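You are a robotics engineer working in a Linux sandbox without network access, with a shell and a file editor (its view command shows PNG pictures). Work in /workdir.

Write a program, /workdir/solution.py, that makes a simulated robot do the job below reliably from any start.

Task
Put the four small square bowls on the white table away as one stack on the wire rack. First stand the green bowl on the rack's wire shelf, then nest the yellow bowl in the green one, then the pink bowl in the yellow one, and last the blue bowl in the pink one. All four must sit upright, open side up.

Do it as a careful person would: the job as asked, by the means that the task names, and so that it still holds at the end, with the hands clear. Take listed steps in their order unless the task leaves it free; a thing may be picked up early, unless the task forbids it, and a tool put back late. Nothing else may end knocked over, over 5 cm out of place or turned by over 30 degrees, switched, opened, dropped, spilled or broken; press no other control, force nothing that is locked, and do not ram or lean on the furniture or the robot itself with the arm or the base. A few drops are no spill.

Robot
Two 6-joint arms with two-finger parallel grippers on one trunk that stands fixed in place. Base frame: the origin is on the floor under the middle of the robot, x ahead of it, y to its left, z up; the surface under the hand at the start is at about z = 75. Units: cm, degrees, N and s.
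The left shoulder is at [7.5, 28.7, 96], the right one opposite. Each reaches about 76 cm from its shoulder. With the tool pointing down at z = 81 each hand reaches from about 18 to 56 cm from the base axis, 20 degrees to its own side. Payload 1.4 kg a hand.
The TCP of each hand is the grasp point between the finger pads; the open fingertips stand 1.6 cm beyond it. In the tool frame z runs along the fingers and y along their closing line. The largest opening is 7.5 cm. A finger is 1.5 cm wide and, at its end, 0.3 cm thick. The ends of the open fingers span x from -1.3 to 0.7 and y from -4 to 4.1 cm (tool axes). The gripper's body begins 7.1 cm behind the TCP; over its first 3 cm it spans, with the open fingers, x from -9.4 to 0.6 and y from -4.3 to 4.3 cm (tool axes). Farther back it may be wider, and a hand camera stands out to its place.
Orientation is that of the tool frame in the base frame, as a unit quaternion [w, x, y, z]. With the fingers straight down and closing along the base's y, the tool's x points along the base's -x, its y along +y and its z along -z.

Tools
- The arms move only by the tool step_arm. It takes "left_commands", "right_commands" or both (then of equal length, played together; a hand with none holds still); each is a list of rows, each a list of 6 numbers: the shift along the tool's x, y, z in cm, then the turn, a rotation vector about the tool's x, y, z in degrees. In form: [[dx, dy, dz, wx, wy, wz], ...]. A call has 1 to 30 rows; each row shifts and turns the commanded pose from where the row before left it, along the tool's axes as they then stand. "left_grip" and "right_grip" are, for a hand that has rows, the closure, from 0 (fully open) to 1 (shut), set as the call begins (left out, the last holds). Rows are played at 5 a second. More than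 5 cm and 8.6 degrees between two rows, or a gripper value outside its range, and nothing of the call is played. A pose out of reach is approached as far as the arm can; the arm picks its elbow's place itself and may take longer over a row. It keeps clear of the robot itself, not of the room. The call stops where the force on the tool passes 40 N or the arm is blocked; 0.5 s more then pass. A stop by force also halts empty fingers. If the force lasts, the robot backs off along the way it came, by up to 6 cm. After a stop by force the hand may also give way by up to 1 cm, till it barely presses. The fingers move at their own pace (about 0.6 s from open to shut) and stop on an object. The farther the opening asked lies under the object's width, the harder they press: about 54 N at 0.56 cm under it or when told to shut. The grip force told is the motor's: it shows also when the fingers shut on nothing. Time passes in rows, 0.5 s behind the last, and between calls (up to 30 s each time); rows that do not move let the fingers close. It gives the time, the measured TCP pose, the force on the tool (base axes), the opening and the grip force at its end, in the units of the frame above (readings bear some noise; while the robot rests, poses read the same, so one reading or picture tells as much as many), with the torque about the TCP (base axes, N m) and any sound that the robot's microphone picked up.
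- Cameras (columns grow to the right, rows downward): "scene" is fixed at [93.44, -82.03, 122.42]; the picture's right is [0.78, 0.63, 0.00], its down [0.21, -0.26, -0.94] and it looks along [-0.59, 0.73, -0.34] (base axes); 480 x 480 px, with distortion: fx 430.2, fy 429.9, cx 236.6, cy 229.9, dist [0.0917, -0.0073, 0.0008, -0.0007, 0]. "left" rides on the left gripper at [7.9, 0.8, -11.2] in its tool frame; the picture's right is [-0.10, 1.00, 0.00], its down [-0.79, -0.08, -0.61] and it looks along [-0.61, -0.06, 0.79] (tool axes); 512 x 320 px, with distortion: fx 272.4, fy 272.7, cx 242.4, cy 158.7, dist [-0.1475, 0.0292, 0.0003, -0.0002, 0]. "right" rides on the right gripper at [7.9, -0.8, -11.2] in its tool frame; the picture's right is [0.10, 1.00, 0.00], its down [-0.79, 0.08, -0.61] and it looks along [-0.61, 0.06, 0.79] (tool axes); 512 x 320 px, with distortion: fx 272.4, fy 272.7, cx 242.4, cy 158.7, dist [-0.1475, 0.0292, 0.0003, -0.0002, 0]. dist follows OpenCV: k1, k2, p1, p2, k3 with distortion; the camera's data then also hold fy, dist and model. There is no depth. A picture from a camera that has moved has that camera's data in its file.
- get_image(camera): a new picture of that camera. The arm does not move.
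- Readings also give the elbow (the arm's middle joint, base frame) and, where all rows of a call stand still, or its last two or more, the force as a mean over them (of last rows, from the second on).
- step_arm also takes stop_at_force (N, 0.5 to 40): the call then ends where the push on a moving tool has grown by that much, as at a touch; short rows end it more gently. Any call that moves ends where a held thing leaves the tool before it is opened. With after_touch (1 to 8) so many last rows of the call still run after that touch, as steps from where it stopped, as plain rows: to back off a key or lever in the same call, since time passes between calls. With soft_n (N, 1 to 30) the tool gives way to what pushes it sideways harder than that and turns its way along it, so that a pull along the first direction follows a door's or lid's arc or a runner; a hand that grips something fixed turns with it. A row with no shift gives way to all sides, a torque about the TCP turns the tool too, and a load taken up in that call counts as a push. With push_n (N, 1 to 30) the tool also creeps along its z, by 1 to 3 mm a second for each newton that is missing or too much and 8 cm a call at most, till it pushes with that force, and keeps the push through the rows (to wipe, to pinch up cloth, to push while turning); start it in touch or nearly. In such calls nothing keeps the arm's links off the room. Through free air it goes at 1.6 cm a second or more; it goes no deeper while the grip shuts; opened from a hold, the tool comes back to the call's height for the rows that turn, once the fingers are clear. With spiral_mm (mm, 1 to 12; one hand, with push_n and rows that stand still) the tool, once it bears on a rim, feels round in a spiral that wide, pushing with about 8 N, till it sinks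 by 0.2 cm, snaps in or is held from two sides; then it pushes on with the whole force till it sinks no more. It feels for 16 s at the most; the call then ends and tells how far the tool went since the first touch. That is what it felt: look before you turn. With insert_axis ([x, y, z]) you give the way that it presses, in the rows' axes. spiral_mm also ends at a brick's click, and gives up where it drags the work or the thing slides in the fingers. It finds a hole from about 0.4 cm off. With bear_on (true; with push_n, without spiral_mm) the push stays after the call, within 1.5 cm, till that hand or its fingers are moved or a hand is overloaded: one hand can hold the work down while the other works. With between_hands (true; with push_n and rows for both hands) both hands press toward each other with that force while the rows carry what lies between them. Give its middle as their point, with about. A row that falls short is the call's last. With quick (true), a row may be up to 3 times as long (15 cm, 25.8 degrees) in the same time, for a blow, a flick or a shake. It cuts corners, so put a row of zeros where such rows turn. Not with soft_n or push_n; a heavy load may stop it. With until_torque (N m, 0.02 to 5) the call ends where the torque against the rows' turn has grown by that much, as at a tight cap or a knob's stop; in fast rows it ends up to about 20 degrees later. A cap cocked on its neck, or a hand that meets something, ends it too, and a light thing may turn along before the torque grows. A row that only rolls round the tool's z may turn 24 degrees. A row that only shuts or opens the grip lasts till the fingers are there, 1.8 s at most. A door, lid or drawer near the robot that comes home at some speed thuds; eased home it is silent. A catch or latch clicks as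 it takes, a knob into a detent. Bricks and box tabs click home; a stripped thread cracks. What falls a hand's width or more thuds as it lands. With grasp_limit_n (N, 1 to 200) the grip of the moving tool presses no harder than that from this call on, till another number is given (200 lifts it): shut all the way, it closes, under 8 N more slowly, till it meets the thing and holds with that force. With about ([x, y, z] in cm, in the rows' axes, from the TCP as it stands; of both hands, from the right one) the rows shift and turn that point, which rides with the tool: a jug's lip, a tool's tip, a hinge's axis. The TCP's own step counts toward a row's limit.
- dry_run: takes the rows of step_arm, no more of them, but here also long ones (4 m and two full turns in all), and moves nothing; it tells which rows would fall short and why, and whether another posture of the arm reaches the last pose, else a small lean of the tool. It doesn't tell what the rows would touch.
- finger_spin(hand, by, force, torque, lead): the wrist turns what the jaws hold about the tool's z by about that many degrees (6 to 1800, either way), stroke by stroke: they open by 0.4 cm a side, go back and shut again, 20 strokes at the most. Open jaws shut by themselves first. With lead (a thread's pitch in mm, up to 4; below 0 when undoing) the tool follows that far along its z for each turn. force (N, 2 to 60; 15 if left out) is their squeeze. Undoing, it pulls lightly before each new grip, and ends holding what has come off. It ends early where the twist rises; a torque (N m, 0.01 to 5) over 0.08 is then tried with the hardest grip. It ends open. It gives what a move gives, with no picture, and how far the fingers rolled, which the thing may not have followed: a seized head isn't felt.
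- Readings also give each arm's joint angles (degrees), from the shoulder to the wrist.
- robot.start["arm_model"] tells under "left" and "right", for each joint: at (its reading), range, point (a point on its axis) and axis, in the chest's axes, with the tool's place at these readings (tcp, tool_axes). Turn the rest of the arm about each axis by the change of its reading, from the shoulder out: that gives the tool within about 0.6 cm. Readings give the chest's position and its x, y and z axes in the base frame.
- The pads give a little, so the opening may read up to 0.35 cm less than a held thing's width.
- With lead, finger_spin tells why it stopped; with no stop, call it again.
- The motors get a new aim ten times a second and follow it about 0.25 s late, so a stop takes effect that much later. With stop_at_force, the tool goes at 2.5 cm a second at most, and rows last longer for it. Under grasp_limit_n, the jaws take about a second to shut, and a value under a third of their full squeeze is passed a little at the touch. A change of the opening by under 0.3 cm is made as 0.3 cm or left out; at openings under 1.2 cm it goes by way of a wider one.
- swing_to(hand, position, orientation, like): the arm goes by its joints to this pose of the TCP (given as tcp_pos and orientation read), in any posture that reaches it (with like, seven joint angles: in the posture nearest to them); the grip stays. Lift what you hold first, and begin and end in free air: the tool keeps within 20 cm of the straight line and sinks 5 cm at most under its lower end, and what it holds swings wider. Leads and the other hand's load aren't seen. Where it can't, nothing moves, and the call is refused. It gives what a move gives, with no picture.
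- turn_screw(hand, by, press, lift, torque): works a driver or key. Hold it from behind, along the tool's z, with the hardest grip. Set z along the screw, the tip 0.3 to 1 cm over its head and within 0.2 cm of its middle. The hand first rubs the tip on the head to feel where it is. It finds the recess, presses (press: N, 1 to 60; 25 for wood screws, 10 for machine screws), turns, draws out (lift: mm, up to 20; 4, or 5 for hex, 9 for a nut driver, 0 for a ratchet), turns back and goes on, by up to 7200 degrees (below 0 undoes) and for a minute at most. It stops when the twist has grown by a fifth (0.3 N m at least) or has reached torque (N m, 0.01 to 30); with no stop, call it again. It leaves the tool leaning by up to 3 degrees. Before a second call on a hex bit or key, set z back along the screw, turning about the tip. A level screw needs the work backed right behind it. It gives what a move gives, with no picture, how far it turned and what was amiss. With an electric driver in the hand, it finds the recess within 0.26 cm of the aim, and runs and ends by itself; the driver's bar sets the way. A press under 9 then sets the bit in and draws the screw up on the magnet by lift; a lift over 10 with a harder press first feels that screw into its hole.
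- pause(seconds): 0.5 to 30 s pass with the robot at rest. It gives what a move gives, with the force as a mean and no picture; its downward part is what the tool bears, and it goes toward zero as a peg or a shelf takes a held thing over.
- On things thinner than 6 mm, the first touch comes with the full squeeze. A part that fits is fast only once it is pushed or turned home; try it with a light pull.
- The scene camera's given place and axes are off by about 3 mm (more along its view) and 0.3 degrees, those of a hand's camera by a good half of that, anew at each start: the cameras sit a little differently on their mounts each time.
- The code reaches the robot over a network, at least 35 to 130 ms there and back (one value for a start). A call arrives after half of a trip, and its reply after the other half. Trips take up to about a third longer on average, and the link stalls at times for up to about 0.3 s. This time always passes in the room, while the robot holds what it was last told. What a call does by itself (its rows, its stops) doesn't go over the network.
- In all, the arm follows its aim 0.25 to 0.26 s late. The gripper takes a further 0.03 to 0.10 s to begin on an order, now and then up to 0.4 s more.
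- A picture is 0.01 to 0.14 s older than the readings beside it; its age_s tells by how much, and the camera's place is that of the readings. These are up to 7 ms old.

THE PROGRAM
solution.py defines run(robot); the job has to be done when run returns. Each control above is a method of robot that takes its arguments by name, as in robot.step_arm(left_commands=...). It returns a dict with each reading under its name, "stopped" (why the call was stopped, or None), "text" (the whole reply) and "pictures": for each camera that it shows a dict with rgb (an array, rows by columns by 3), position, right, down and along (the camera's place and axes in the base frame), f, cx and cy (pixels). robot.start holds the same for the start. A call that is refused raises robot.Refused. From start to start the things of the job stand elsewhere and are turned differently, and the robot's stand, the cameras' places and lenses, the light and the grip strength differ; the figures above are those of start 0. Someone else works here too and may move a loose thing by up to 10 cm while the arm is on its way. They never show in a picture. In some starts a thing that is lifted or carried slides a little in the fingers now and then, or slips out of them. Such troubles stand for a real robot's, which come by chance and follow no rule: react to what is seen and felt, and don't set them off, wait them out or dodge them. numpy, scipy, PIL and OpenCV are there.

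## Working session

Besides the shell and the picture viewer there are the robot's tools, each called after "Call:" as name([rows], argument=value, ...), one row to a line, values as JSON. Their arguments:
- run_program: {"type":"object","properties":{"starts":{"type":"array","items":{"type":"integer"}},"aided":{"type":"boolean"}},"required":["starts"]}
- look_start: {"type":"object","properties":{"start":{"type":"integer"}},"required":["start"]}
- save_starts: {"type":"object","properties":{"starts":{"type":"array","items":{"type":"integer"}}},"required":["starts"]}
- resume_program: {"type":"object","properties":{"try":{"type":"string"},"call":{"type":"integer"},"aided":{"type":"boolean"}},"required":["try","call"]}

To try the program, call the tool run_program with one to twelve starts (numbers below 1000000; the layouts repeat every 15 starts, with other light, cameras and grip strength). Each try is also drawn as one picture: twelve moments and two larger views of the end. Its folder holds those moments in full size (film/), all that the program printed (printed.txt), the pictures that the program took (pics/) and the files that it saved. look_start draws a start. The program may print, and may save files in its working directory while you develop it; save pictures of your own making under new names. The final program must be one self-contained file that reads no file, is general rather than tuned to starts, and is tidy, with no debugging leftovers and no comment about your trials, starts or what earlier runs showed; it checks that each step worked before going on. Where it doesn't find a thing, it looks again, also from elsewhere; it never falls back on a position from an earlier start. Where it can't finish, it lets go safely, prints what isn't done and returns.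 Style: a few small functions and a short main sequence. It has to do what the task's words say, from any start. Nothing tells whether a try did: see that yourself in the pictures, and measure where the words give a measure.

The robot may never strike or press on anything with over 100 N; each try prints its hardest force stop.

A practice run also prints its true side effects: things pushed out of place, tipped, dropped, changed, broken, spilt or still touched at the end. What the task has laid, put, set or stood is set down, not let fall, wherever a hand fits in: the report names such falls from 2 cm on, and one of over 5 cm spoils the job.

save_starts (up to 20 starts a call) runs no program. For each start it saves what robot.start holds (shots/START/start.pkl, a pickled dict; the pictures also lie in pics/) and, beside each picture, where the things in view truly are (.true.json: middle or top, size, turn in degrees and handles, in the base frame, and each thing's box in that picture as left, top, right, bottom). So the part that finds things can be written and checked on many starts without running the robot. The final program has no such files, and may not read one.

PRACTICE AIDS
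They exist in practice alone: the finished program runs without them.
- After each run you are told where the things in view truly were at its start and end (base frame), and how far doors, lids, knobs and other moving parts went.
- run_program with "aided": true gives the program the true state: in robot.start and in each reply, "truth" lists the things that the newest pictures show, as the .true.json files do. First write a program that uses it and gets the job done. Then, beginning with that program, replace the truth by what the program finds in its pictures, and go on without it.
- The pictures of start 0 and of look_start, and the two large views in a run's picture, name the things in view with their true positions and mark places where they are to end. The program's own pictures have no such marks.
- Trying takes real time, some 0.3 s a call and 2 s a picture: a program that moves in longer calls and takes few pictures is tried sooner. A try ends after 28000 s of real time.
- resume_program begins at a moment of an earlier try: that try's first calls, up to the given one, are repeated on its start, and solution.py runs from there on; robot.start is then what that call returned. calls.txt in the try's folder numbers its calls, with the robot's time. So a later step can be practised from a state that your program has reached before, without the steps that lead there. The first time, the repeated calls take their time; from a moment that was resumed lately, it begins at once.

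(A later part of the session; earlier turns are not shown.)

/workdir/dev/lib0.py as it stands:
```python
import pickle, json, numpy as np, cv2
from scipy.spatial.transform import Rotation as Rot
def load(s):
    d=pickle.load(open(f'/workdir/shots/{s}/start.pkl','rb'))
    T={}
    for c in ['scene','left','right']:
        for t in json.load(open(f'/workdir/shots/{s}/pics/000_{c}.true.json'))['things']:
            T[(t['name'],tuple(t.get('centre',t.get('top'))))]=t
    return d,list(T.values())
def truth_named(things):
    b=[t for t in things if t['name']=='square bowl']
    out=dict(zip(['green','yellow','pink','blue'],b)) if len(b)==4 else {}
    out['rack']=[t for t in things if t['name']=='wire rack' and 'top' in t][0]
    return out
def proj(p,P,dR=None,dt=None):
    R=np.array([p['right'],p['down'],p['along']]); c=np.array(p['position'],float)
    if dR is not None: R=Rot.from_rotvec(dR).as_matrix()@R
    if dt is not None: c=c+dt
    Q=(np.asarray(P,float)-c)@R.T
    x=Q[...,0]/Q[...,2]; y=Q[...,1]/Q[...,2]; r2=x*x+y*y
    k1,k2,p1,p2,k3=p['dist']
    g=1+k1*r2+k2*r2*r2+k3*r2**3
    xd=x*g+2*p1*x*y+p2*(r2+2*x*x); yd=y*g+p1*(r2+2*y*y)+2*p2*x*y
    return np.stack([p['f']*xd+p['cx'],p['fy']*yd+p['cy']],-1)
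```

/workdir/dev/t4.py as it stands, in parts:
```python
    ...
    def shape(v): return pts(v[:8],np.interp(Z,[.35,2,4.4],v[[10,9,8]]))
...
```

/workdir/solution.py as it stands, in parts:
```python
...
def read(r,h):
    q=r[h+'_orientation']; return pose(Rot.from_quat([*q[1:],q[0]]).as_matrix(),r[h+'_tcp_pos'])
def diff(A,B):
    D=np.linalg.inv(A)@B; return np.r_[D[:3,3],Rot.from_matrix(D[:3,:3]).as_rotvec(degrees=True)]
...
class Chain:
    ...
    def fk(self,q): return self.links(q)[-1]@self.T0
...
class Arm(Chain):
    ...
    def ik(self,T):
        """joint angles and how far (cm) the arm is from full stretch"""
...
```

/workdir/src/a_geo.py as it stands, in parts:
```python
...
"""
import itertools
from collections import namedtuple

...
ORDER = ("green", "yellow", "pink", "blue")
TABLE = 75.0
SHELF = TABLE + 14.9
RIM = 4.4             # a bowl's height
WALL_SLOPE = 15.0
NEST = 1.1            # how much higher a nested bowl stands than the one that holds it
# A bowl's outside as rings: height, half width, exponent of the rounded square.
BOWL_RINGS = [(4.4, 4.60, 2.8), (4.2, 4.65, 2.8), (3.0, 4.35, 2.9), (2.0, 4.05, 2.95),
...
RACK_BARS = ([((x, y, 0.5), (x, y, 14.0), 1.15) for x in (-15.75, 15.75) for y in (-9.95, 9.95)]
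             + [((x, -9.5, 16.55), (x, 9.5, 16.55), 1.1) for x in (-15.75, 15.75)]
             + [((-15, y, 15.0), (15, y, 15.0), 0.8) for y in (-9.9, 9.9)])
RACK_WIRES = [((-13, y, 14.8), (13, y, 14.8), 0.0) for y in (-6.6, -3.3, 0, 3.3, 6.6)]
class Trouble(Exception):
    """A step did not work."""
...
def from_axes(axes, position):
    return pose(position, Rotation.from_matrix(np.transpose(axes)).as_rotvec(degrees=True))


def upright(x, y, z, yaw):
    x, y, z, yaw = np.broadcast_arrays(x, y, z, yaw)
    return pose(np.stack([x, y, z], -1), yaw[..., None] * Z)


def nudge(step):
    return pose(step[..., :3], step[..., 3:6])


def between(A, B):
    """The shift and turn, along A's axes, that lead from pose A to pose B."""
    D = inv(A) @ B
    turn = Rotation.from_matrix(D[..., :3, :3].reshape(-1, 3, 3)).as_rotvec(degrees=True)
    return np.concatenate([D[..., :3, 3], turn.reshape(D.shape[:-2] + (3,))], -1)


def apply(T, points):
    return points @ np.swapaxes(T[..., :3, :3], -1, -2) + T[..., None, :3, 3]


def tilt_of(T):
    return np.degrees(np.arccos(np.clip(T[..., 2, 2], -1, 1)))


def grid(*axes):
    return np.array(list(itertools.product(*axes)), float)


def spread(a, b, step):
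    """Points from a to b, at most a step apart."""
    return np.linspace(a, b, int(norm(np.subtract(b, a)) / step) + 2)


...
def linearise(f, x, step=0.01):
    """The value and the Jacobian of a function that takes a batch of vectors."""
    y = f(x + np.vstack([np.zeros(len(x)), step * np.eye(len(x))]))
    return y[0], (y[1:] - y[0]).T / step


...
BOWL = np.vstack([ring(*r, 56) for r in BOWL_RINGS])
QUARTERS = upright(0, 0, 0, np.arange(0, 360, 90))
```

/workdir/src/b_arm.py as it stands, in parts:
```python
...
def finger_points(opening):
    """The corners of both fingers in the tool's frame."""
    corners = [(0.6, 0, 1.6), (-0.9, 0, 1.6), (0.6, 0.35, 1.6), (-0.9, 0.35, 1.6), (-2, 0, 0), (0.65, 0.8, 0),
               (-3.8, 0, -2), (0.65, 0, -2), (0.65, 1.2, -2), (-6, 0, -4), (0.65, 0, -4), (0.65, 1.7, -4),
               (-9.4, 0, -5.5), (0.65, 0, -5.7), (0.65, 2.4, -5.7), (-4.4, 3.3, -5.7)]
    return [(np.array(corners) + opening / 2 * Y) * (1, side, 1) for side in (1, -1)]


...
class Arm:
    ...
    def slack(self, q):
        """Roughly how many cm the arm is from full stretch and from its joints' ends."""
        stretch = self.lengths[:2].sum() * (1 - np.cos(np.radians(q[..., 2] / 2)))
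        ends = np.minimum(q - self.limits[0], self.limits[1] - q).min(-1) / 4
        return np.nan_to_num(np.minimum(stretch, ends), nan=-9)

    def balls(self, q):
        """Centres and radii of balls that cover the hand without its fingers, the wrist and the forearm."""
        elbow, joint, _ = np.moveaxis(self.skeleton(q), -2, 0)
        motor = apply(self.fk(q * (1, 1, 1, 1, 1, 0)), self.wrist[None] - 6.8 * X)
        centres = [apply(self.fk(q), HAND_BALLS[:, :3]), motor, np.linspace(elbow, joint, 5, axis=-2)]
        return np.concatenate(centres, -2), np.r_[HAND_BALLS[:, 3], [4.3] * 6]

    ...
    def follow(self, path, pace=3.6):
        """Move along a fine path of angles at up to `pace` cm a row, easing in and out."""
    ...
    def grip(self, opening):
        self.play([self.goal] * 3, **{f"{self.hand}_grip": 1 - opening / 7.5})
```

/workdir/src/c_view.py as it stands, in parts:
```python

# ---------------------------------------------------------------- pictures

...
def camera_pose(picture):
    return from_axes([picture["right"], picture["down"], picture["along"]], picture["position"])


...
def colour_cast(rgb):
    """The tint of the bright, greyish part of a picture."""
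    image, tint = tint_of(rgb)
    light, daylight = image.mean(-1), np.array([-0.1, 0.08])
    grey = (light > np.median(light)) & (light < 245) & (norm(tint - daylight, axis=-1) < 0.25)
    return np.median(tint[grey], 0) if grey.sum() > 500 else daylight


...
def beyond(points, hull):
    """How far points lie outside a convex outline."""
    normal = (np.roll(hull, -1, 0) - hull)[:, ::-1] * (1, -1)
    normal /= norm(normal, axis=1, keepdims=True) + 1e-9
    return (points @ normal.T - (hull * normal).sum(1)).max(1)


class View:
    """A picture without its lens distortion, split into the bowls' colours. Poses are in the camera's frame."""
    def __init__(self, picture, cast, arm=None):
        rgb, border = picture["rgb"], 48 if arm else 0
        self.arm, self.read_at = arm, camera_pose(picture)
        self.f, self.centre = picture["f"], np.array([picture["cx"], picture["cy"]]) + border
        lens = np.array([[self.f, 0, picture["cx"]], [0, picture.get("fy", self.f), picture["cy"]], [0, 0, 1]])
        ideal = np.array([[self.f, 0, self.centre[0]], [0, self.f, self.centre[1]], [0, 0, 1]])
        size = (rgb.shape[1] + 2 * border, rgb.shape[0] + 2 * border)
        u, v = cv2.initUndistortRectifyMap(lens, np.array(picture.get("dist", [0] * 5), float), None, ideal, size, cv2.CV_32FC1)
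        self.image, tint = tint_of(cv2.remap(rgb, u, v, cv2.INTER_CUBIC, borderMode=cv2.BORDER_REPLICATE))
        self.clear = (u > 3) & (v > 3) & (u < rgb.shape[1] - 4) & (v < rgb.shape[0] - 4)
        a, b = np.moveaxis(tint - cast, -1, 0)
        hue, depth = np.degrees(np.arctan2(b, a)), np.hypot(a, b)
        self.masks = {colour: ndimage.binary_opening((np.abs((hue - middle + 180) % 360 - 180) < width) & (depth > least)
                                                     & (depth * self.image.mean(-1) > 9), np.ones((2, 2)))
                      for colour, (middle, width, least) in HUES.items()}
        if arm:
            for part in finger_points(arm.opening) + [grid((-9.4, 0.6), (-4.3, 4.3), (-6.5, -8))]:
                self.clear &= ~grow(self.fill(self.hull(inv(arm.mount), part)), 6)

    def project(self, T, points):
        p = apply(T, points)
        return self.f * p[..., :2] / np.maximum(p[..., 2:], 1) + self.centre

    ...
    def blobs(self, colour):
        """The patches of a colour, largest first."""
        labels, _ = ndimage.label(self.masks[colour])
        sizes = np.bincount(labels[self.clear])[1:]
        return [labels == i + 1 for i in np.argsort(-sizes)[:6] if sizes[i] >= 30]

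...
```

```bash
cd /workdir; cat > src/d_rack.py <<'EOF'


# ---------------------------------------------------------------- finding the rack

BAR_POINTS = np.vstack([[np.r_[p, np.subtract(b, a) / norm(np.subtract(b, a)), width] for p in spread(a, b, 4.5 if width else 9)]
                        for a, b, width in RACK_BARS + RACK_WIRES])


def straight_edges(view, count=16):
    """For each of several directions, how clearly a straight edge runs that way through each pixel (0 to 1)."""
    dy, dx = np.gradient(np.log(view.image.mean(-1) + 20))
    maps = []
    for a in np.arange(count) * np.pi / count:
        line, t = np.zeros((15, 15), np.float32), np.linspace(-6, 6, 40)
        np.add.at(line, (np.rint(7 + t * np.sin(a)).astype(int), np.rint(7 + t * np.cos(a)).astype(int)), 1 / len(t))
        maps.append(np.abs(cv2.filter2D(dy * np.float32(np.cos(a)) - dx * np.float32(np.sin(a)), -1, line)))
    best = np.max(maps, 0)
    maps = np.maximum(maps * (maps / (best + 1e-6)) ** 4 - 2 * np.median(best[view.clear]), 0)
    return maps / (maps + 0.015)


def rack_scorer(view, camera, reach):
    """A function that tells how well racks at given (x, y, yaw) match the edges within `reach` pixels of their bars."""
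    maps = np.array([cv2.dilate(m, np.ones((2 * reach + 1,) * 2, np.uint8)) for m in straight_edges(view)])
    maps -= (np.roll(maps, 4, 0) + np.roll(maps, -4, 0)) / 4
    maps[:, ~view.clear] = maps[:, view.clear].mean()
    maps -= maps.mean()

    def score(places):
        T = inv(camera) @ upright(places[:, 0], places[:, 1], TABLE, places[:, 2])
        middle = view.project(T, BAR_POINTS[:, :3])
        run = view.project(T, BAR_POINTS[:, :3] + BAR_POINTS[:, 3:6]) - middle
        angle = np.arctan2(run[..., 1], run[..., 0])
        half = view.f * BAR_POINTS[:, 6] / 2 / np.maximum(apply(T, BAR_POINTS[:, :3])[..., 2], 1)
        direction, total = np.rint(angle * len(maps) / np.pi).astype(int) % len(maps), 0
        for side in (half, -half):
            u = np.rint(middle[..., 0] - side * np.sin(angle)).astype(int).clip(0, maps.shape[2] - 1)
            v = np.rint(middle[..., 1] + side * np.cos(angle)).astype(int).clip(0, maps.shape[1] - 1)
            total += maps[direction, v, u].mean(-1) / 2
        return total
    return score


def find_rack(shots):
    """The rack's pose that best fits pictures (view, camera pose), and how well it fits the last of them."""
    coarse, fine = ([rack_scorer(view, camera, reach) for view, camera in shots] for reach in (4, 1))
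    places = grid(np.arange(26, 95, 2), np.arange(-80, 81, 2), np.arange(0, 180, 6))
    scores = np.concatenate([sum(f(part) for f in coarse) for part in np.array_split(places, 20)])
    found = []
    for _ in range(10):
        best = places[scores.argmax()]
        scores[(norm(places[:, :2] - best[:2], axis=1) < 4) & (np.abs((places[:, 2] - best[2] + 90) % 180 - 90) < 13)] = -9
        near = best + grid(np.arange(-2.4, 2.5, 0.4), np.arange(-2.4, 2.5, 0.4), np.arange(-6, 6.1, 1))
        fit = sum(f(near) for f in coarse) + sum(f(near) for f in fine) + 2 * fine[-1](near)
        found.append((fit.max(), *near[fit.argmax()]))
    _, x, y, yaw = max(found)
    return upright(x, y, TABLE, yaw), fine[-1](np.array([[x, y, yaw]]))[0]
EOF
cat > src/e_world.py <<'EOF'


# ---------------------------------------------------------------- what is known of the room

ARM_ERROR = (0.7, 0.7, 0.7, 2.2, 2.2, 2.2, 1, 1, 1)    # of the six joint readings, and of the arm's place
FLEX = (0.2, 0.2, 0.2, 0.35, 0.35, 0.35)               # of the tool, anew in each posture
STANDING = (5, 5, 0.05, 0.5, 0.5, 30)                  # of a bowl that stands somewhere on a level surface
SLIDE = (0.6, 0.2, 0.6, 3, 10, 4)                      # of a bowl between the fingers, in the tool's frame
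# Boxes (middle, half size) round the robot's beam, and round the rack's shelf and end frames in the rack's frame.
BEAM = ((4, 0, 82), (11.5, 43, 4))
RACK_BOXES = ([((0, 0, 14.6), (16, 10.4, 0.5))] + [((x, 0, 16), (0.6, 10.5, 1.1)) for x in (-15.75, 15.75)]
              + [((x, y, 8), (0.6, 0.6, 8)) for x in (-15.75, 15.75) for y in (-9.95, 9.95)])


class Belief:
    """A joint Gaussian over the errors of the arms, of the scene camera and of the bowls' poses."""

    def __init__(self):
        self.slots, self.anchors, self.mean, self.cov = {}, {}, np.zeros(0), np.zeros((0, 0))

    def reset(self, name, sigma, anchor=np.eye(4)):
        if name not in self.slots:
            self.slots[name] = len(self.mean) + np.arange(len(sigma))
            self.mean, self.cov = np.r_[self.mean, np.zeros(len(sigma))], block_diag(self.cov, np.eye(len(sigma)))
        i, self.anchors[name] = self.slots[name], anchor
        self.mean[i] = self.cov[i] = self.cov[:, i] = 0
        self.loosen(name, sigma)

    def loosen(self, name, sigma):
        self.cov[self.slots[name], self.slots[name]] += np.square(sigma)

    def error(self, name, x=None):
        return (self.mean if x is None else x)[..., self.slots[name]]

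    def pose(self, name, x=None):
        return self.anchors[name] @ nudge(self.error(name, x))

    def tool(self, arm, q, x=None):
        """Where the tool truly is when the joints read q."""
        error = self.error(arm.hand, x)
        return pose(error[..., 6:]) @ arm.fk(q + error[..., :6]) @ self.pose(f"{arm.hand} flex", x)

    def aim(self, arm, T):
        """What the joints read when the tool truly is at T."""
        error = self.error(arm.hand)
        return arm.ik(pose(-error[6:]) @ T @ inv(self.pose(f"{arm.hand} flex"))) - error[:6]

    def camera(self, view, x=None):
        return self.tool(view.arm, view.angles, x) @ view.arm.mount if view.arm else self.pose("scene", x)

    def observe(self, view, colours):
        """Fit a bowl or a stack where it is expected and take that in. None if it isn't seen there."""
        def seen(x):
            return inv(self.camera(view, x)) @ self.pose(colours[0], x)

        guess = seen(self.mean)
        _, H = linearise(lambda x: between(guess, seen(x)), self.mean)
        fit, x = view.fit(colours, guess, H @ self.cov @ H.T), self.mean
        if not fit:
            return None
        for _ in range(3):
            miss, H = linearise(lambda x: between(fit.pose, seen(x)) @ fit.evidence[:, :6].T + fit.evidence[:, 6], x)
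            miss, doubt = miss + H @ (self.mean - x), H @ self.cov @ H.T + np.eye(6)
            gain = self.cov @ H.T @ inv(doubt)
            x = self.mean - gain @ miss
        surprise = miss @ inv(doubt) @ miss
        if surprise > 30:
            return None
        self.mean, self.cov = x, self.cov - gain @ doubt @ gain.T
        return fit._replace(cost=fit.cost + surprise / 25)


class World:
    """The robot, and what it has seen of the rack and the bowls."""

    def __init__(self, robot):
        self.robot, self.belief = robot, Belief()
        self.arms = [Arm(robot, hand) for hand in ("left", "right")]
        self.casts = {name: colour_cast(picture["rgb"]) for name, picture in robot.start["pictures"].items()}
        self.rack, self.shots, self.stack = None, [], []
        self.held = self.in_hand = None
        self.belief.reset("scene", (0.3, 0.3, 0.5, 0.3, 0.3, 0.3), camera_pose(robot.start["pictures"]["scene"]))
        for arm in self.arms:
            self.belief.reset(arm.hand, ARM_ERROR)
            self.belief.reset(f"{arm.hand} flex", FLEX)

    def bowl(self, colour):
        if colour in self.stack:
            return self.belief.pose(self.stack[0]) @ pose(self.stack.index(colour) * NEST * Z)
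        return self.belief.pose(colour)

    def standing(self):
        return [colour for colour in ORDER if colour in self.belief.slots and colour != self.held]

    def tool(self, arm):
        return self.belief.tool(arm, arm.goal)

    def look(self, arm=None):
        """Take a picture, with an arm's camera or the scene's, and return the bowls that it shows."""
        name = arm.hand if arm else "scene"
        view = View(self.robot.get_image(camera=name)["pictures"][name], self.casts[name], arm)
        if arm:
            self.belief.reset(f"{arm.hand} flex", FLEX)
        groups = [self.stack] * bool(self.stack) + [[c] for c in ORDER if c not in self.stack and c != self.held]
        tracked = [g for g in groups if g[0] in self.belief.slots and self.belief.observe(view, g)]
        found = [g for g in groups if g not in tracked and self.find(view, g)]
        self.shots.append((view, self.belief.camera(view)))
        seen = sum(tracked + found, [])
        return seen + [self.held] if arm and self.held and self.check_hold(view) else seen

    def find(self, view, colours):
        """Search a picture for a bowl or the stack, standing anywhere on the table or on the shelf."""
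        camera, trials = self.belief.camera(view), []
        for blob, level in itertools.product(view.blobs(colours[0])[:3], (TABLE, SHELF)):
            ray = camera[:3, :3] @ np.r_[(np.argwhere(blob).mean(0)[::-1] - view.centre) / view.f, 1]
            depth = (level + RIM / 2 - camera[2, 3]) / ray[2]
            x, y, _ = camera[:3, 3] + depth * ray
            if not (depth > 0 and 0 < x < 110 and abs(y) < 110 and 10 < blob.sum() * (depth / view.f) ** 2 < 160):
                continue
            for yaw in (0, 30, 60):
                trial = copy.deepcopy(self.belief)
                trial.reset(colours[0], STANDING, upright(x, y, level, yaw))
                fit = trial.observe(view, colours)
                if fit and fit.share > 0.4:
                    trials.append((fit.cost - fit.share, trial))
        if trials:
            self.belief = min(trials, key=lambda t: t[0])[1]
        return bool(trials)

    def check_hold(self, view):
        """Measure how the held bowl lies in the fingers. False if it isn't there."""
        _, H = linearise(lambda x: between(self.in_hand, nudge(x) @ self.in_hand), np.zeros(6))
        for turn in (0, 20, -20):
            guess = inv(view.arm.mount) @ pose(rotvec=turn * Y) @ self.in_hand
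            fit = view.fit([self.held], guess, H * np.square(SLIDE) @ H.T)
            if fit and fit.share > 0.2:
                self.in_hand = view.arm.mount @ fit.pose
                return True
        return False

    def gap(self, arm, q, without=(), laden=False):
        """How near the arm comes to anything at the readings q, leaving out the bowls `without`."""
        other = self.arms[1 - self.arms.index(arm)]
        boxes = [(pose(), (300, 300, TABLE)), (pose(BEAM[0]), BEAM[1]), (pose(other.base + 100 * Z), (6, 6, 24))]
        boxes += [(pose(centre), [r + 2] * 3) for centre, r in zip(*other.balls(other.goal)) if r > 3]
        boxes += [(self.bowl(c) @ pose(RIM / 2 * Z), (4.5, 4.5, RIM / 2)) for c in self.standing() if c not in without]
        if self.rack is None:
            boxes.append((pose((100, 0, TABLE)), (80, 200, 17)))
        else:
            boxes += [(self.rack @ pose(middle), half) for middle, half in RACK_BOXES]
        error = self.belief.error(arm.hand)
        centres, radii = arm.balls(q + error[:6])
        rigid = finger_points(OPEN) + ([apply(self.in_hand, BOWL[::7])] if laden else [])
        points = np.concatenate([centres + error[6:], apply(self.belief.tool(arm, q), np.vstack(rigid))], -2)
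        radii, least = np.r_[radii, np.zeros(points.shape[-2] - len(radii))], np.inf
        for T, half in boxes:
            d = np.abs(apply(inv(T), points)) - half
            least = np.minimum(least, (norm(np.maximum(d, 0), axis=-1) + np.minimum(d.max(-1), 0) - radii).min(-1))
        return least


# ---------------------------------------------------------------- moving about

def outward(arm, T):
    """The level direction from the arm's base to a pose."""
    d = (T[..., :3, 3] - arm.base) * (1, 1, 0)
    return d / norm(d, axis=-1, keepdims=True)


def glide(world, arm, T, pace=1.5, within=0.12):
    """Move the tool in a straight line to T."""
    start = world.tool(arm)
    path = world.belief.aim(arm, start @ nudge(np.linspace(0, between(start, T), 20)[1:]))
    if arm.slack(path[-1]) < 0.1 or np.isnan(path).any():
        raise Trouble(f"the {arm.hand} arm cannot reach that far")
    arm.follow(path, pace)
    arm.settle(within)


def travel(world, arm, goal):
    """Move the arm to the readings `goal` by the shortest of a set of routes that keeps clear of everything."""
    if arm.slack(goal) < 0.1:
        raise Trouble(f"the {arm.hand} arm cannot reach that far")
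    ends = np.array([arm.goal, goal])
    tools, laden = arm.fk(ends), bool(world.held)
    end_gaps = world.gap(arm, ends, laden=laden)
    shifts = grid((0, 5, 10, 16, 23), (0, 6, 13, 21))
    stops = [arm.ik(pose(shifts[:, :1] * Z - shifts[:, 1:] * outward(arm, T)) @ T) for T in tools]
    stops = [np.vstack([q, s[1:][np.isfinite(s[1:]).all(1)].clip(*(arm.limits + [[4], [-4]]))]) for q, s in zip(ends, stops)]

    @functools.lru_cache(None)
    def free(a, b):
        q = spread(a, b, 2.5)
        away = norm(arm.fk(q)[:, None, :3, 3] - tools[:, :3, 3], axis=-1)
        return (world.gap(arm, q, laden=laden) > np.minimum(3.5, (end_gaps - 0.4 + 0.15 * away).min(1))).all()

    routes = [np.array([ends[0], a, b, ends[1]]) for a, b in itertools.product(*stops)]
    for route in sorted(routes, key=lambda r: norm(np.diff(r, axis=0), axis=1).sum()):
        if all(free(tuple(route[i]), tuple(route[i + 1])) for i in (0, 2, 1)):
            arm.follow(np.vstack([spread(a, b, 1) for a, b in zip(route, route[1:])]))
            return arm.settle(0.5)
    raise Trouble(f"the {arm.hand} arm finds no free way")


def park(world, arm):
    """Fold the arm away to its own side, high over the table."""
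    goal = np.array([45 * np.sign(arm.base[1]), -12, 92, 80, 0, 0])
    if np.abs(arm.goal - goal).max() > 3:
        travel(world, arm, goal)


def overlook(world, arm, point, swing=0):
    """Look down on a point from high up with an arm's camera, and return the bowls that are seen."""
    park(world, world.arms[1 - world.arms.index(arm)])
    towards = point - arm.base
    azimuth = np.degrees(np.arctan2(towards[1], towards[0])) + swing
    q = grid([azimuth], np.arange(-40, 41, 4), np.arange(30, 131, 4), np.arange(30, 83, 4), [0], [-swing])
    q = q[arm.slack(q) > 1]
    tools = world.belief.tool(arm, q)
    sight = apply(inv(tools @ arm.mount), point[None])[:, 0]
    cost = (np.abs(np.degrees(np.arctan2(sight[:, 1], sight[:, 2])) + 10) / 5 + np.abs(norm(sight, axis=1) - 36) / 12
            + (180 - tilt_of(tools)) / 20 + np.maximum(102 - tools[:, 2, 3], 0) * 5)
    best = q[np.argsort(cost)[:60]]
    travel(world, arm, best[np.argmax(world.gap(arm, best) > 4)])
    return world.look(arm)
EOF
cat > src/f_plan.py <<'EOF'


# ---------------------------------------------------------------- choosing grasps and places

def wall_grasp(side, pitch):
    """The tool's pose on a bowl's wall: leaning with the wall, and pitched forward along it."""
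    tool = from_axes([side * Y, side * X, -Z], (0, 0, 0)) @ pose(rotvec=-pitch * Y) @ pose((0.4, 0, -0.3))
    lowest = apply(tool, finger_points(0)[0][:2])[:, 2].min()
    return pose((4.52, 0, RIM), WALL_SLOPE * Y) @ pose((-DEPTH - lowest) * Z) @ tool


PITCHES = grid((1, -1), np.arange(-15, 56, 5))
GRASPS = QUARTERS @ np.array([wall_grasp(*p) for p in PITCHES])[:, None]    # by kind of grasp, then by wall
AWKWARD = np.abs(PITCHES[:, 1] - 15) / 50
BACK = pose(-6.5 * Z)


def raised(arm, T, height):
    """A pose above T, and a little towards the arm, where there is more reach."""
    return pose(height * (Z - 0.3 * outward(arm, T))) @ T


def room(world, arm, tools, without):
    """By how many cm the arm can reach these tool poses, and those above and behind them, clear of other things."""
    q = world.belief.aim(arm, np.stack([tools, raised(arm, tools, HOVER), tools @ BACK], -3))
    spare = np.minimum(arm.slack(q).min(-1), 2.5)
    ok = spare > 0
    spare[ok] = np.minimum(spare[ok], 2 * (world.gap(arm, q[ok], without).min(-1) - 0.7))
    return spare


def rooms(world, bowls, without):
    """The room for taking or leaving bowls at these poses: by pose, arm, kind of grasp and wall."""
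    return np.stack([room(world, arm, bowls[..., None, None, :, :] @ GRASPS, without) for arm in world.arms], -3)


def merit(*rooms_at_ends):
    """How good each arm and kind of grasp is for carrying a bowl between two places."""
    least = functools.reduce(np.minimum, [r.max(-1) for r in rooms_at_ends])
    return np.where(least > 0.3, least - AWKWARD, -9)


def shelf_spot(world):
    """The place on the shelf, well inside its edges, to which all the bowls are brought most easily."""
    places = grid(np.arange(-9, 9.1, 3), (-4.2, -2.1, 0, 2.1, 4.2), np.arange(0, 90, 15))
    spots = world.rack @ upright(places[:, 0], places[:, 1], SHELF - TABLE, places[:, 2])
    low, high = (rooms(world, spots @ pose(h * Z), ORDER) for h in (0, 3 * NEST + 1))
    merits = []
    for colour, there in zip(ORDER, (low, np.minimum(low, high), high, high)):
        direct = merit(rooms(world, world.bowl(colour), [colour]), there)
        merits.append(np.maximum(direct, merit(there) - 1.3).max((1, 2)))
    score = np.min(merits, 0) + np.mean(merits, 0) - np.abs(places[:, 0]) / 20 - np.abs(places[:, 1]) / 8
    return spots[score.argmax()]


def table_spots(world, colour):
    """Free places on the table, among the things that stand on it."""
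    things = [world.bowl(c)[:2, 3] for c in world.standing() if c != colour and c not in world.stack]
    places = grid(np.arange(24, 80, 4), np.arange(-80, 81, 4), (0, 30, 60))
    spots = upright(places[:, 0], places[:, 1], TABLE, places[:, 2])
    free = (np.abs(apply(inv(world.rack), spots[:, :3, 3])[:, :2]) > (25, 19)).any(1) & (beyond(places[:, :2], world.table) < 0)
    for thing in things:
        free &= norm(places[:, :2] - thing, axis=1) > 13
    return spots[free]


def choose(world, colour, goal):
    """The arm and the grasp for a bowl, and a place on the table if it has to be passed on by way of one."""
    here = rooms(world, world.bowl(colour), [colour])
    there = rooms(world, goal @ pose(Z * bool(world.stack)), ORDER)
    options, stopover = merit(here, there), None
    if options.max() < -0.2:
        spots = table_spots(world, colour)
        midway = rooms(world, spots, [colour])
        first = merit(here, midway)
        both = np.minimum(first.max((1, 2)), merit(midway, there).max((1, 2)))
        if both.max(initial=-9) > options.max() + 0.3:
            options, stopover = first[both.argmax()], spots[both.argmax()]
    if options.max() < -5:
        raise Trouble("no grasp reaches both the bowl and its place")
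    arm, kind = np.unravel_index(options.argmax(), options.shape)
    return world.arms[arm], GRASPS[kind, here[arm, kind].argmax()], stopover
EOF
cat > src/g_main.py <<'EOF'


# ---------------------------------------------------------------- the steps

def nearest_arms(world, point):
    return sorted(world.arms, key=lambda arm: norm(point - arm.base))


def locate(world, colour):
    """Look for a bowl where it was last seen, then with the scene camera, then all over the table."""
    def last_seen(swing):
        point = world.bowl(colour)[:3, 3]
        return colour in overlook(world, nearest_arms(world, point)[0], point, swing)

    if colour in world.belief.slots and last_seen(0):
        return
    for arm in world.arms:
        park(world, arm)
    if colour in world.look() or colour in world.belief.slots and (last_seen(20) or last_seen(-20)):
        return
    for reach, arm, azimuth in itertools.product((45, 22), world.arms, np.radians((0, 40, -40, 75, -75))):
        if colour in overlook(world, arm, arm.base + (reach * np.cos(azimuth), reach * np.sin(azimuth), TABLE)):
            return
    raise Trouble(f"the {colour} bowl is nowhere to be seen")


def locate_rack(world):
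    """Find the rack in the latest pictures, and look at it from above until it shows where it was expected."""
    for swing in (0, 15, -15, 0):
        guess, _ = find_rack(world.shots[-3:])
        point = guess[:3, 3] + 12 * Z
        overlook(world, nearest_arms(world, point)[0], point, swing)
        rack, clarity = find_rack(world.shots[-4:])
        if clarity > 0.2 and norm(rack[:3, 3] - guess[:3, 3]) < 6:
            world.rack = rack
            return
    raise Trouble("the rack is nowhere to be seen")


def survey(world):
    """Raise the hands, and find the bowls and the rack."""
    for arm in world.arms:
        arm.follow(arm.ik(pose(np.linspace(0, max(99 - arm.fk(arm.goal)[2, 3], 0), 10)[:, None] * Z) @ arm.fk(arm.goal)))
        park(world, arm)
    world.look()
    middle = np.mean([world.bowl(c)[:3, 3] for c in world.standing()] or [(45, 0, TABLE)], 0)
    for arm in nearest_arms(world, middle)[::-1]:
        overlook(world, arm, (middle + (50, np.clip(middle[1], -30, 30), TABLE)) / 2)
    locate_rack(world)
    for colour in ORDER:
        if colour not in world.standing():
            locate(world, colour)
    corners = [world.bowl(c)[:2, 3] for c in ORDER] + list(apply(world.rack, grid((-16, 16), (-10, 10), [0]))[:, :2])
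    world.table = cv2.convexHull(np.float32(corners))[:, 0].astype(float)


def unmoved(world, arm, colour):
    """Look, and make sure that a bowl is still about where it was."""
    before = world.bowl(colour)
    if colour not in world.look(arm):
        raise Trouble(f"the {colour} bowl is not in sight")
    change = between(before, world.bowl(colour))
    if norm(change[:3]) > 2.5 or norm(change[3:]) > 20:
        raise Trouble(f"the {colour} bowl has moved")


def pick(world, arm, colour, grasp):
    park(world, world.arms[1 - world.arms.index(arm)])
    arm.grip(OPEN)
    travel(world, arm, world.belief.aim(arm, world.bowl(colour) @ grasp @ BACK))
    for back in (pose(-3.5 * Z), pose()):
        unmoved(world, arm, colour)
        glide(world, arm, world.bowl(colour) @ grasp @ back)
    unmoved(world, arm, colour)
    glide(world, arm, world.bowl(colour) @ grasp)
    arm.grip(0)
    world.held, world.in_hand = colour, inv(grasp)
    glide(world, arm, raised(arm, world.tool(arm), HOVER), within=0.5)
    if colour not in world.look(arm):
        raise Trouble(f"the {colour} bowl did not come along")


def tool_for(world, arm, goal, height):
    """The tool's pose that holds the bowl at a height over its goal, tipped a little where the reach needs it."""
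    for tip in (0, 2, 4, 6, 8):
        tipped = goal.copy()
        tipped[:3, :3] = pose(rotvec=tip * np.cross(outward(arm, goal), Z))[:3, :3] @ goal[:3, :3]
        tool = tipped @ inv(world.in_hand)
        if world.stack and goal[2, 3] > SHELF:
            fingertips = apply(tool, np.vstack(finger_points(0)))[:, 2].min()
            tool[2, 3] += max(goal[2, 3] + RIM - NEST + 0.3 - fingertips, 0)
        if arm.slack(world.belief.aim(arm, np.array([tool, raised(arm, tool, HOVER)]))).min() > 0.3:
            return raised(arm, tool, height)
    raise Trouble("the place is out of reach with the bowl held like this")


def place(world, arm, goal_now):
    """Set the held bowl down at the pose that goal_now() gives, and draw the hand back."""
    colour, nesting = world.held, world.stack and goal_now()[2, 3] > SHELF
    quarter = QUARTERS[room(world, arm, goal_now() @ QUARTERS @ inv(world.in_hand), ORDER).argmax()]
    travel(world, arm, world.belief.aim(arm, tool_for(world, arm, goal_now() @ quarter, HOVER)))
    for height in (1.8, 0):
        before = goal_now()
        seen = world.look(arm)
        if colour not in seen:
            raise Trouble(f"the {colour} bowl is no longer in the hand")
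        if nesting and (world.stack[0] not in seen or norm(between(before, goal_now())[:3]) > 2.5):
            raise Trouble("the stack is not where it was")
        glide(world, arm, tool_for(world, arm, goal_now() @ quarter, height), pace=1.0)
    let_go(world, arm)


def let_go(world, arm):
    arm.grip(OPEN)
    if world.held:
        world.belief.reset(world.held, (0.6, 0.6, 1, 6, 6, 8), world.tool(arm) @ world.in_hand)
        if world.stack:
            world.belief.loosen(world.stack[0], (0.4, 0.4, 0.05, 1, 1, 4))
    world.held = None
    glide(world, arm, world.tool(arm) @ BACK, within=0.5)


def next_goal(world, spot):
    return world.bowl(world.stack[-1]) @ pose(NEST * Z) if world.stack else spot


def run(robot):
    world = World(robot)
    survey(world)
    spot = shelf_spot(world)
    for colour in ORDER:
        for _ in range(3):
            arm, grasp, stopover = choose(world, colour, next_goal(world, spot))
            pick(world, arm, colour, grasp)
            place(world, arm, lambda: next_goal(world, spot) if stopover is None else stopover)
            world.look(arm)
            if stopover is None:
                break
        world.stack.append(colour)
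    for arm in world.arms:
        park(world, arm)
EOF
python - <<'EOF'
s=open('/workdir/src/a_geo.py').read()
s=s.replace("import itertools\n","import copy\nimport functools\nimport itertools\n")
s=s.replace("# A bowl's outside as rings","DEPTH = 2.0           # how far under the rim the fingers reach\nOPEN = 3.0            # the opening of the jaws round a wall\nHOVER = 4.8           # the height over its place from which a bowl is set down\n# A bowl's outside as rings")
open('/workdir/src/a_geo.py','w').write(s)
s=open('/workdir/src/c_view.py').read()
s=s.replace("self.arm, self.read_at = arm, camera_pose(picture)","self.arm, self.angles = arm, arm and arm.angles")
open('/workdir/src/c_view.py','w').write(s)
EOF
cat > dev/tail.py <<'EOF'


# ================================================================ development logging
import pickle, time, traceback
np.set_printoptions(precision=2, suppress=True, linewidth=200)
_LOG = []; _TXT = open('log.txt', 'w'); _S = {}
def say(*a): print(*a, file=_TXT, flush=True)
def brief(T): return '(%.2f %.2f %.2f yaw %.1f tilt %.1f)' % (*T[:3, 3], np.degrees(np.arctan2(T[1, 0] - T[0, 1], T[0, 0] + T[1, 1])), tilt_of(T))
class Spy:
    def __init__(s, robot): s._r = robot; s.start = robot.start; s.Refused = robot.Refused; s.last = robot.start; s.n = 0
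    def __getattr__(s, name):
        def call(**k):
            r = getattr(s._r, name)(**k); s.last = r; s.n += 1
            if name == 'get_image': s.pic = r['pictures'][k['camera']]
            if name == 'step_arm':
                h = 'left' if 'left_commands' in k else 'right'; s.arm_reply = r; _S['t'] = r['t']
                say('   call', s.n, h, len(k[h + '_commands']), 'rows t', r['t'], 'tcp', r[h + '_tcp_pos'], 'F', r[h + '_force'], 'w', r[h + '_gripper_width'], r[h + '_finger_force'], r['stopped'] or '', [(x, r[x]) for x in r if 'sound' in x or 'short' in x or 'hear' in x] or '')
                if r['stopped']: say(r['text'])
            return r
        return call
def _truth(world):
    th = world.robot.last.get('truth') or []
    return [t for t in th if t['name'] == 'square bowl']
_look = World.look
def look(self, arm=None):
    before = copy.deepcopy(self.belief); ih = self.in_hand; t0 = time.process_time()
    seen = _look(self, arm); view, cam = self.shots[-1]
    say('LOOK', len(_LOG), 'call', self.robot.n, arm.hand if arm else 'scene', seen, 'cpu %.1f' % (time.process_time() - t0), 'cal', self.belief.error(arm.hand) if arm else '', self.belief.error(arm.hand + ' flex') if arm else '')
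    T = _truth(self); poses = {}
    for c in ORDER:
        if c == self.held and arm: P = self.belief.tool(arm, arm.angles) @ self.in_hand
        elif c in self.belief.slots: P = self.bowl(c)
        else: continue
        poses[c] = P
        if c not in seen: continue
        m = (P @ [0, 0, 2.2, 1])[:3]; s = ''
        if T:
            t = min(T, key=lambda t: norm(t['centre'] - m)); yaw = np.degrees(np.arctan2(P[1, 0] - P[0, 1], P[0, 0] + P[1, 1]))
            s = 'err %s yaw %.1f truetilt %s z %s' % (m - t['centre'], (yaw - t['yaw'] + 45) % 90 - 45, t['tilt'], t['foot_top_z'])
        say('      ', c, brief(P), s, ('inhand change %s' % between(inv(ih), inv(self.in_hand))) if c == self.held else '')
    _LOG.append(dict(call=self.robot.n, hand=arm and arm.hand, pic=self.robot.pic, angles=arm and arm.angles, opening=arm and arm.opening, before=before.__dict__, after=copy.deepcopy(self.belief.__dict__), camera=cam, poses=poses,
                     seen=seen, held=self.held, in_hand_before=ih, in_hand=self.in_hand, stack=list(self.stack), rack=self.rack, truth=self.robot.last.get('truth')))
    return seen
World.look = look
_settle = Arm.settle
def settle(self, within=0.12):
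    a = between(self.fk(self.angles), self.fk(self.goal)); n = self.robot.n; _settle(self, within); b = between(self.fk(self.angles), self.fk(self.goal))
    say('   settle', within, '%.2f/%.1f -> %.2f/%.1f in' % (norm(a[:3]), norm(a[3:]), norm(b[:3]), norm(b[3:])), self.robot.n - n, 'slack %.1f' % self.slack(self.goal), 'lead', self.lead)
Arm.settle = settle
def _wrap(name, show=None):
    f = globals()[name]
    def g(*a, **k):
        say('>>', name, *[x.hand if isinstance(x, Arm) else x for x in a if isinstance(x, (str, Arm))]); t0 = time.process_time()
        try: r = f(*a, **k)
        except Trouble as e: say('!! TROUBLE in', name, e); _S.setdefault('troubles', []).append(f'{name}: {e}'); raise
        if show: say('<<', name, show(r, *a), 'cpu %.1f' % (time.process_time() - t0))
        return r
    globals()[name] = g
def _kind(g):
    i = np.abs(GRASPS - g).sum((2, 3)); k, w = np.unravel_index(i.argmin(), i.shape); return PITCHES[k], w
for _n in ('pick', 'place', 'let_go', 'locate', 'locate_rack', 'overlook', 'recover'):
    if _n in globals(): _wrap(_n)
_wrap('find_rack', lambda r, *a: (brief(r[0]), round(float(r[1]), 2)))
_wrap('shelf_spot', lambda r, w: (brief(r), brief(inv(w.rack) @ r)))
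_wrap('choose', lambda r, *a: (r[0].hand, _kind(r[1]), r[2] is not None and brief(r[2])))
_run = run
def run(robot):
    t0 = time.process_time()
    try: _run(Spy(robot))
    except Exception: say(traceback.format_exc()); print(traceback.format_exc()[-400:])
    print('looks', len(_LOG), 'cpu %.0f' % (time.process_time() - t0), 't', _S.get('t'), _S.get('troubles', ''))
    pickle.dump(({k: v for k, v in robot.start.items()}, _LOG), open('log.pkl', 'wb'))
EOF
cat > dev/build.sh <<'EOF'
#!/bin/bash
# build.sh [dev] [extra files]
cd /workdir; cat src/[a-z]_*.py > dev/sol.py; cp dev/sol.py solution.py
if [ "$1" = dev ]; then shift; cat "$@" dev/tail.py </dev/null >> solution.py; fi
python -m py_compile solution.py && wc -l dev/sol.py
EOF
chmod +x dev/build.sh; dev/build.sh dev
cat > dev/t12.py <<'EOF'
import sys,time; sys.path.insert(0,'dev')
from sol import *
from lib0 import load,truth_named
np.set_printoptions(precision=2,suppress=True,linewidth=200)
class R:
    def __init__(s,st): s.start=st
    def get_image(s,camera): return s.start
for s in [int(a) for a in sys.argv[1:]]:
    d,T=load(s); N=truth_named(T); w=World(R(d)); t0=time.time()
    for arm in [None]+w.arms:
        seen=w.look(arm)
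        print(s,arm and arm.hand,{c:(np.round(w.bowl(c)[:3,3]+[0,0,2.2]-N[c]['centre'],1).tolist(), round((np.degrees(np.arctan2(w.bowl(c)[1,0],w.bowl(c)[0,0]))-N[c]['yaw']+45)%90-45)) for c in seen}, '%.1f'%(time.time()-t0))
    r,c=find_rack(w.shots); print('   rack',r[:2,3]-N['rack']['top'][:2],(np.degrees(np.arctan2(r[1,0],r[0,0]))-N['rack']['yaw']+90)%180-90,c,'%.1f'%(time.time()-t0))
    A=w.arms[0]; 
    if s==0: print(A.angles,A.limits,A.fk(A.angles),A.mount,A.fk(np.array([45,-12,92,80,0,0.])))
EOF
python dev/t12.py 0 1 7 9
```

```text
863 dev/sol.py
0 None {'green': ([0.4, 0.2, -0.0], 0), 'yellow': ([0.5, 0.1, -0.0], 2), 'blue': ([0.4, 0.2, -0.0], 0)} 0.4
0 left {'green': ([0.2, 0.3, 0.0], 0), 'yellow': ([0.2, 0.3, -0.0], 0), 'pink': ([0.2, 0.4, -0.0], 0)} 0.6
0 right {'pink': ([-0.1, 0.6, 0.0], 0), 'blue': ([0.1, 0.4, 0.0], 0)} 0.7
   rack [0.3 0.8] 0.0 0.35083848 6.9
[-40.31   9.8   68.54 101.26   0.36 -40.1 ] [[-173.01  -88.    -11.76  -74.24  -87.24 -118.  ]
 [ 147.99  118.    161.24  101.76   88.76  118.  ]] [[ -1.     0.     0.    25.43]
 [  0.     1.    -0.01   9.65]
 [ -0.    -0.01  -1.   103.08]
 [  0.     0.     0.     1.  ]] [[ -0.1   -0.79  -0.61   7.93]
 [  1.    -0.08  -0.06   0.77]
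 [  0.    -0.61   0.79 -11.27]
 [  0.     0.     0.     1.  ]] [[ -0.66  -0.71   0.24  23.97]
 [ -0.66   0.71   0.24  47.98]
 [ -0.34   0.    -0.94 102.12]
 [  0.     0.     0.     1.  ]]
1 None {'green': ([1.4, -2.3, -0.0], 0), 'yellow': ([0.7, -1.0, -0.0], 2), 'pink': ([1.1, -0.9, -0.0], 2), 'blue': ([1.1, -1.4, -0.0], 3)} 0.4
1 left {'yellow': ([0.5, -0.9, -0.0], 2), 'pink': ([0.8, -0.9, -0.0], 2)} 0.5
1 right {'green': ([0.2, -0.8, 0.0], 0), 'yellow': ([0.0, -0.4, -0.0], 1), 'pink': ([0.2, -0.4, -0.0], 1), 'blue': ([0.2, -0.5, 0.0], 1)} 0.6
   rack [ 0.3 -1. ] 0.0 0.054338016 6.6
7 None {'green': ([-0.6, 0.0, 0.0], 0), 'yellow': ([-1.0, 0.1, -0.0], 1), 'blue': ([-0.8, 0.1, -0.0], 2)} 0.4
7 left {'yellow': ([-0.6, 0.2, -0.0], 0), 'pink': ([-0.6, 0.2, -0.0], -1)} 0.6
7 right {'green': ([-0.5, 0.2, -0.0], 0), 'yellow': ([-0.7, 0.3, 0.0], 0), 'pink': ([-0.8, 0.4, -0.0], 1), 'blue': ([-0.5, 0.3, -0.0], 1)} 0.7
   rack [-0.7  0.2] 0.0 0.109886035 6.7
9 None {'green': ([0.8, 0.1, -0.0], 9), 'yellow': ([0.6, 0.2, -0.0], 1), 'pink': ([0.6, 0.4, 0.0], 1)} 0.3
9 left {} 0.4
9 right {'pink': ([0.6, 0.4, 0.0], 1)} 0.5
   rack [0.6 0.5] 0.0 0.0938759 6.7
```

```bash
cd /workdir; sed -i 's/np.arange(30, 83, 4), \[0\]/np.arange(30, 99, 4), [0]/' src/e_world.py; dev/build.sh dev
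```

```text
863 dev/sol.py
```

Call:
run_program(starts=[0], aided=true)

```text
start 0: the program ran to its end; ended at 172 s after 116 calls; force stops 0; side effects: pink bowl is still touched; picture: runs/005_start0/film.png
truly, at the start (base frame, cm): square bowl middle [51.4, -26.4, 77.2], turned -48.0 degrees; wire rack top [68.1, 0.8, 89.9], turned -90.0 degrees; square bowl middle [31.9, 4.2, 77.2], turned 115.0 degrees; square bowl middle [45.5, 11.0, 77.2], turned -20.0 degrees; yellow bowl top [31.9, 4.2, 75.4], turned 115.0 degrees; square bowl middle [47.1, -10.7, 77.2], turned -169.0 degrees; pink bowl top [45.5, 11.0, 75.4], turned -20.0 degrees
truly, at the end (base frame, cm): square bowl middle [62.4, 0.1, 92.1], turned -4.0 degrees; wire rack top [68.1, 0.8, 89.9], turned -90.0 degrees; square bowl middle [62.3, 0.1, 93.3], turned 86.0 degrees; green bowl top [62.4, 0.1, 90.3], turned -4.0 degrees; square bowl middle [62.6, -0.1, 96.8], turned -11.0 degrees; yellow bowl top [62.1, 0.1, 91.6], turned 86.0 degrees; square bowl middle [47.1, -10.7, 77.2], turned -169.0 degrees; pink bowl top [62.5, -0.1, 95.1], turned -11.0 degrees; wire rack middle [68.3, 0.4, 83.5], turned -90.0 degrees
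da: next_goal(world, spot) if stopover is None else stopover)
    ~~~~~^^^^^^^^^^^^^^^^^^^^^^^^^^^^^^^^^^^^^^^^^^^^^^^^^^^^^^^^^^^^^^^^^^^^^^^^^^^^^^
  File "solution.py", line 917, in g
    try: r = f(*a, **k)
             ~^^^^^^^^^
  File "solution.py", line 828, in place
    raise Trouble(f"the {colour} bowl is no longer in the hand")
<run_path>.Trouble: the pink bowl is no longer in the hand

looks 26 cpu 20 t 171.9 ['place: the pink bowl is no longer in the hand']
```

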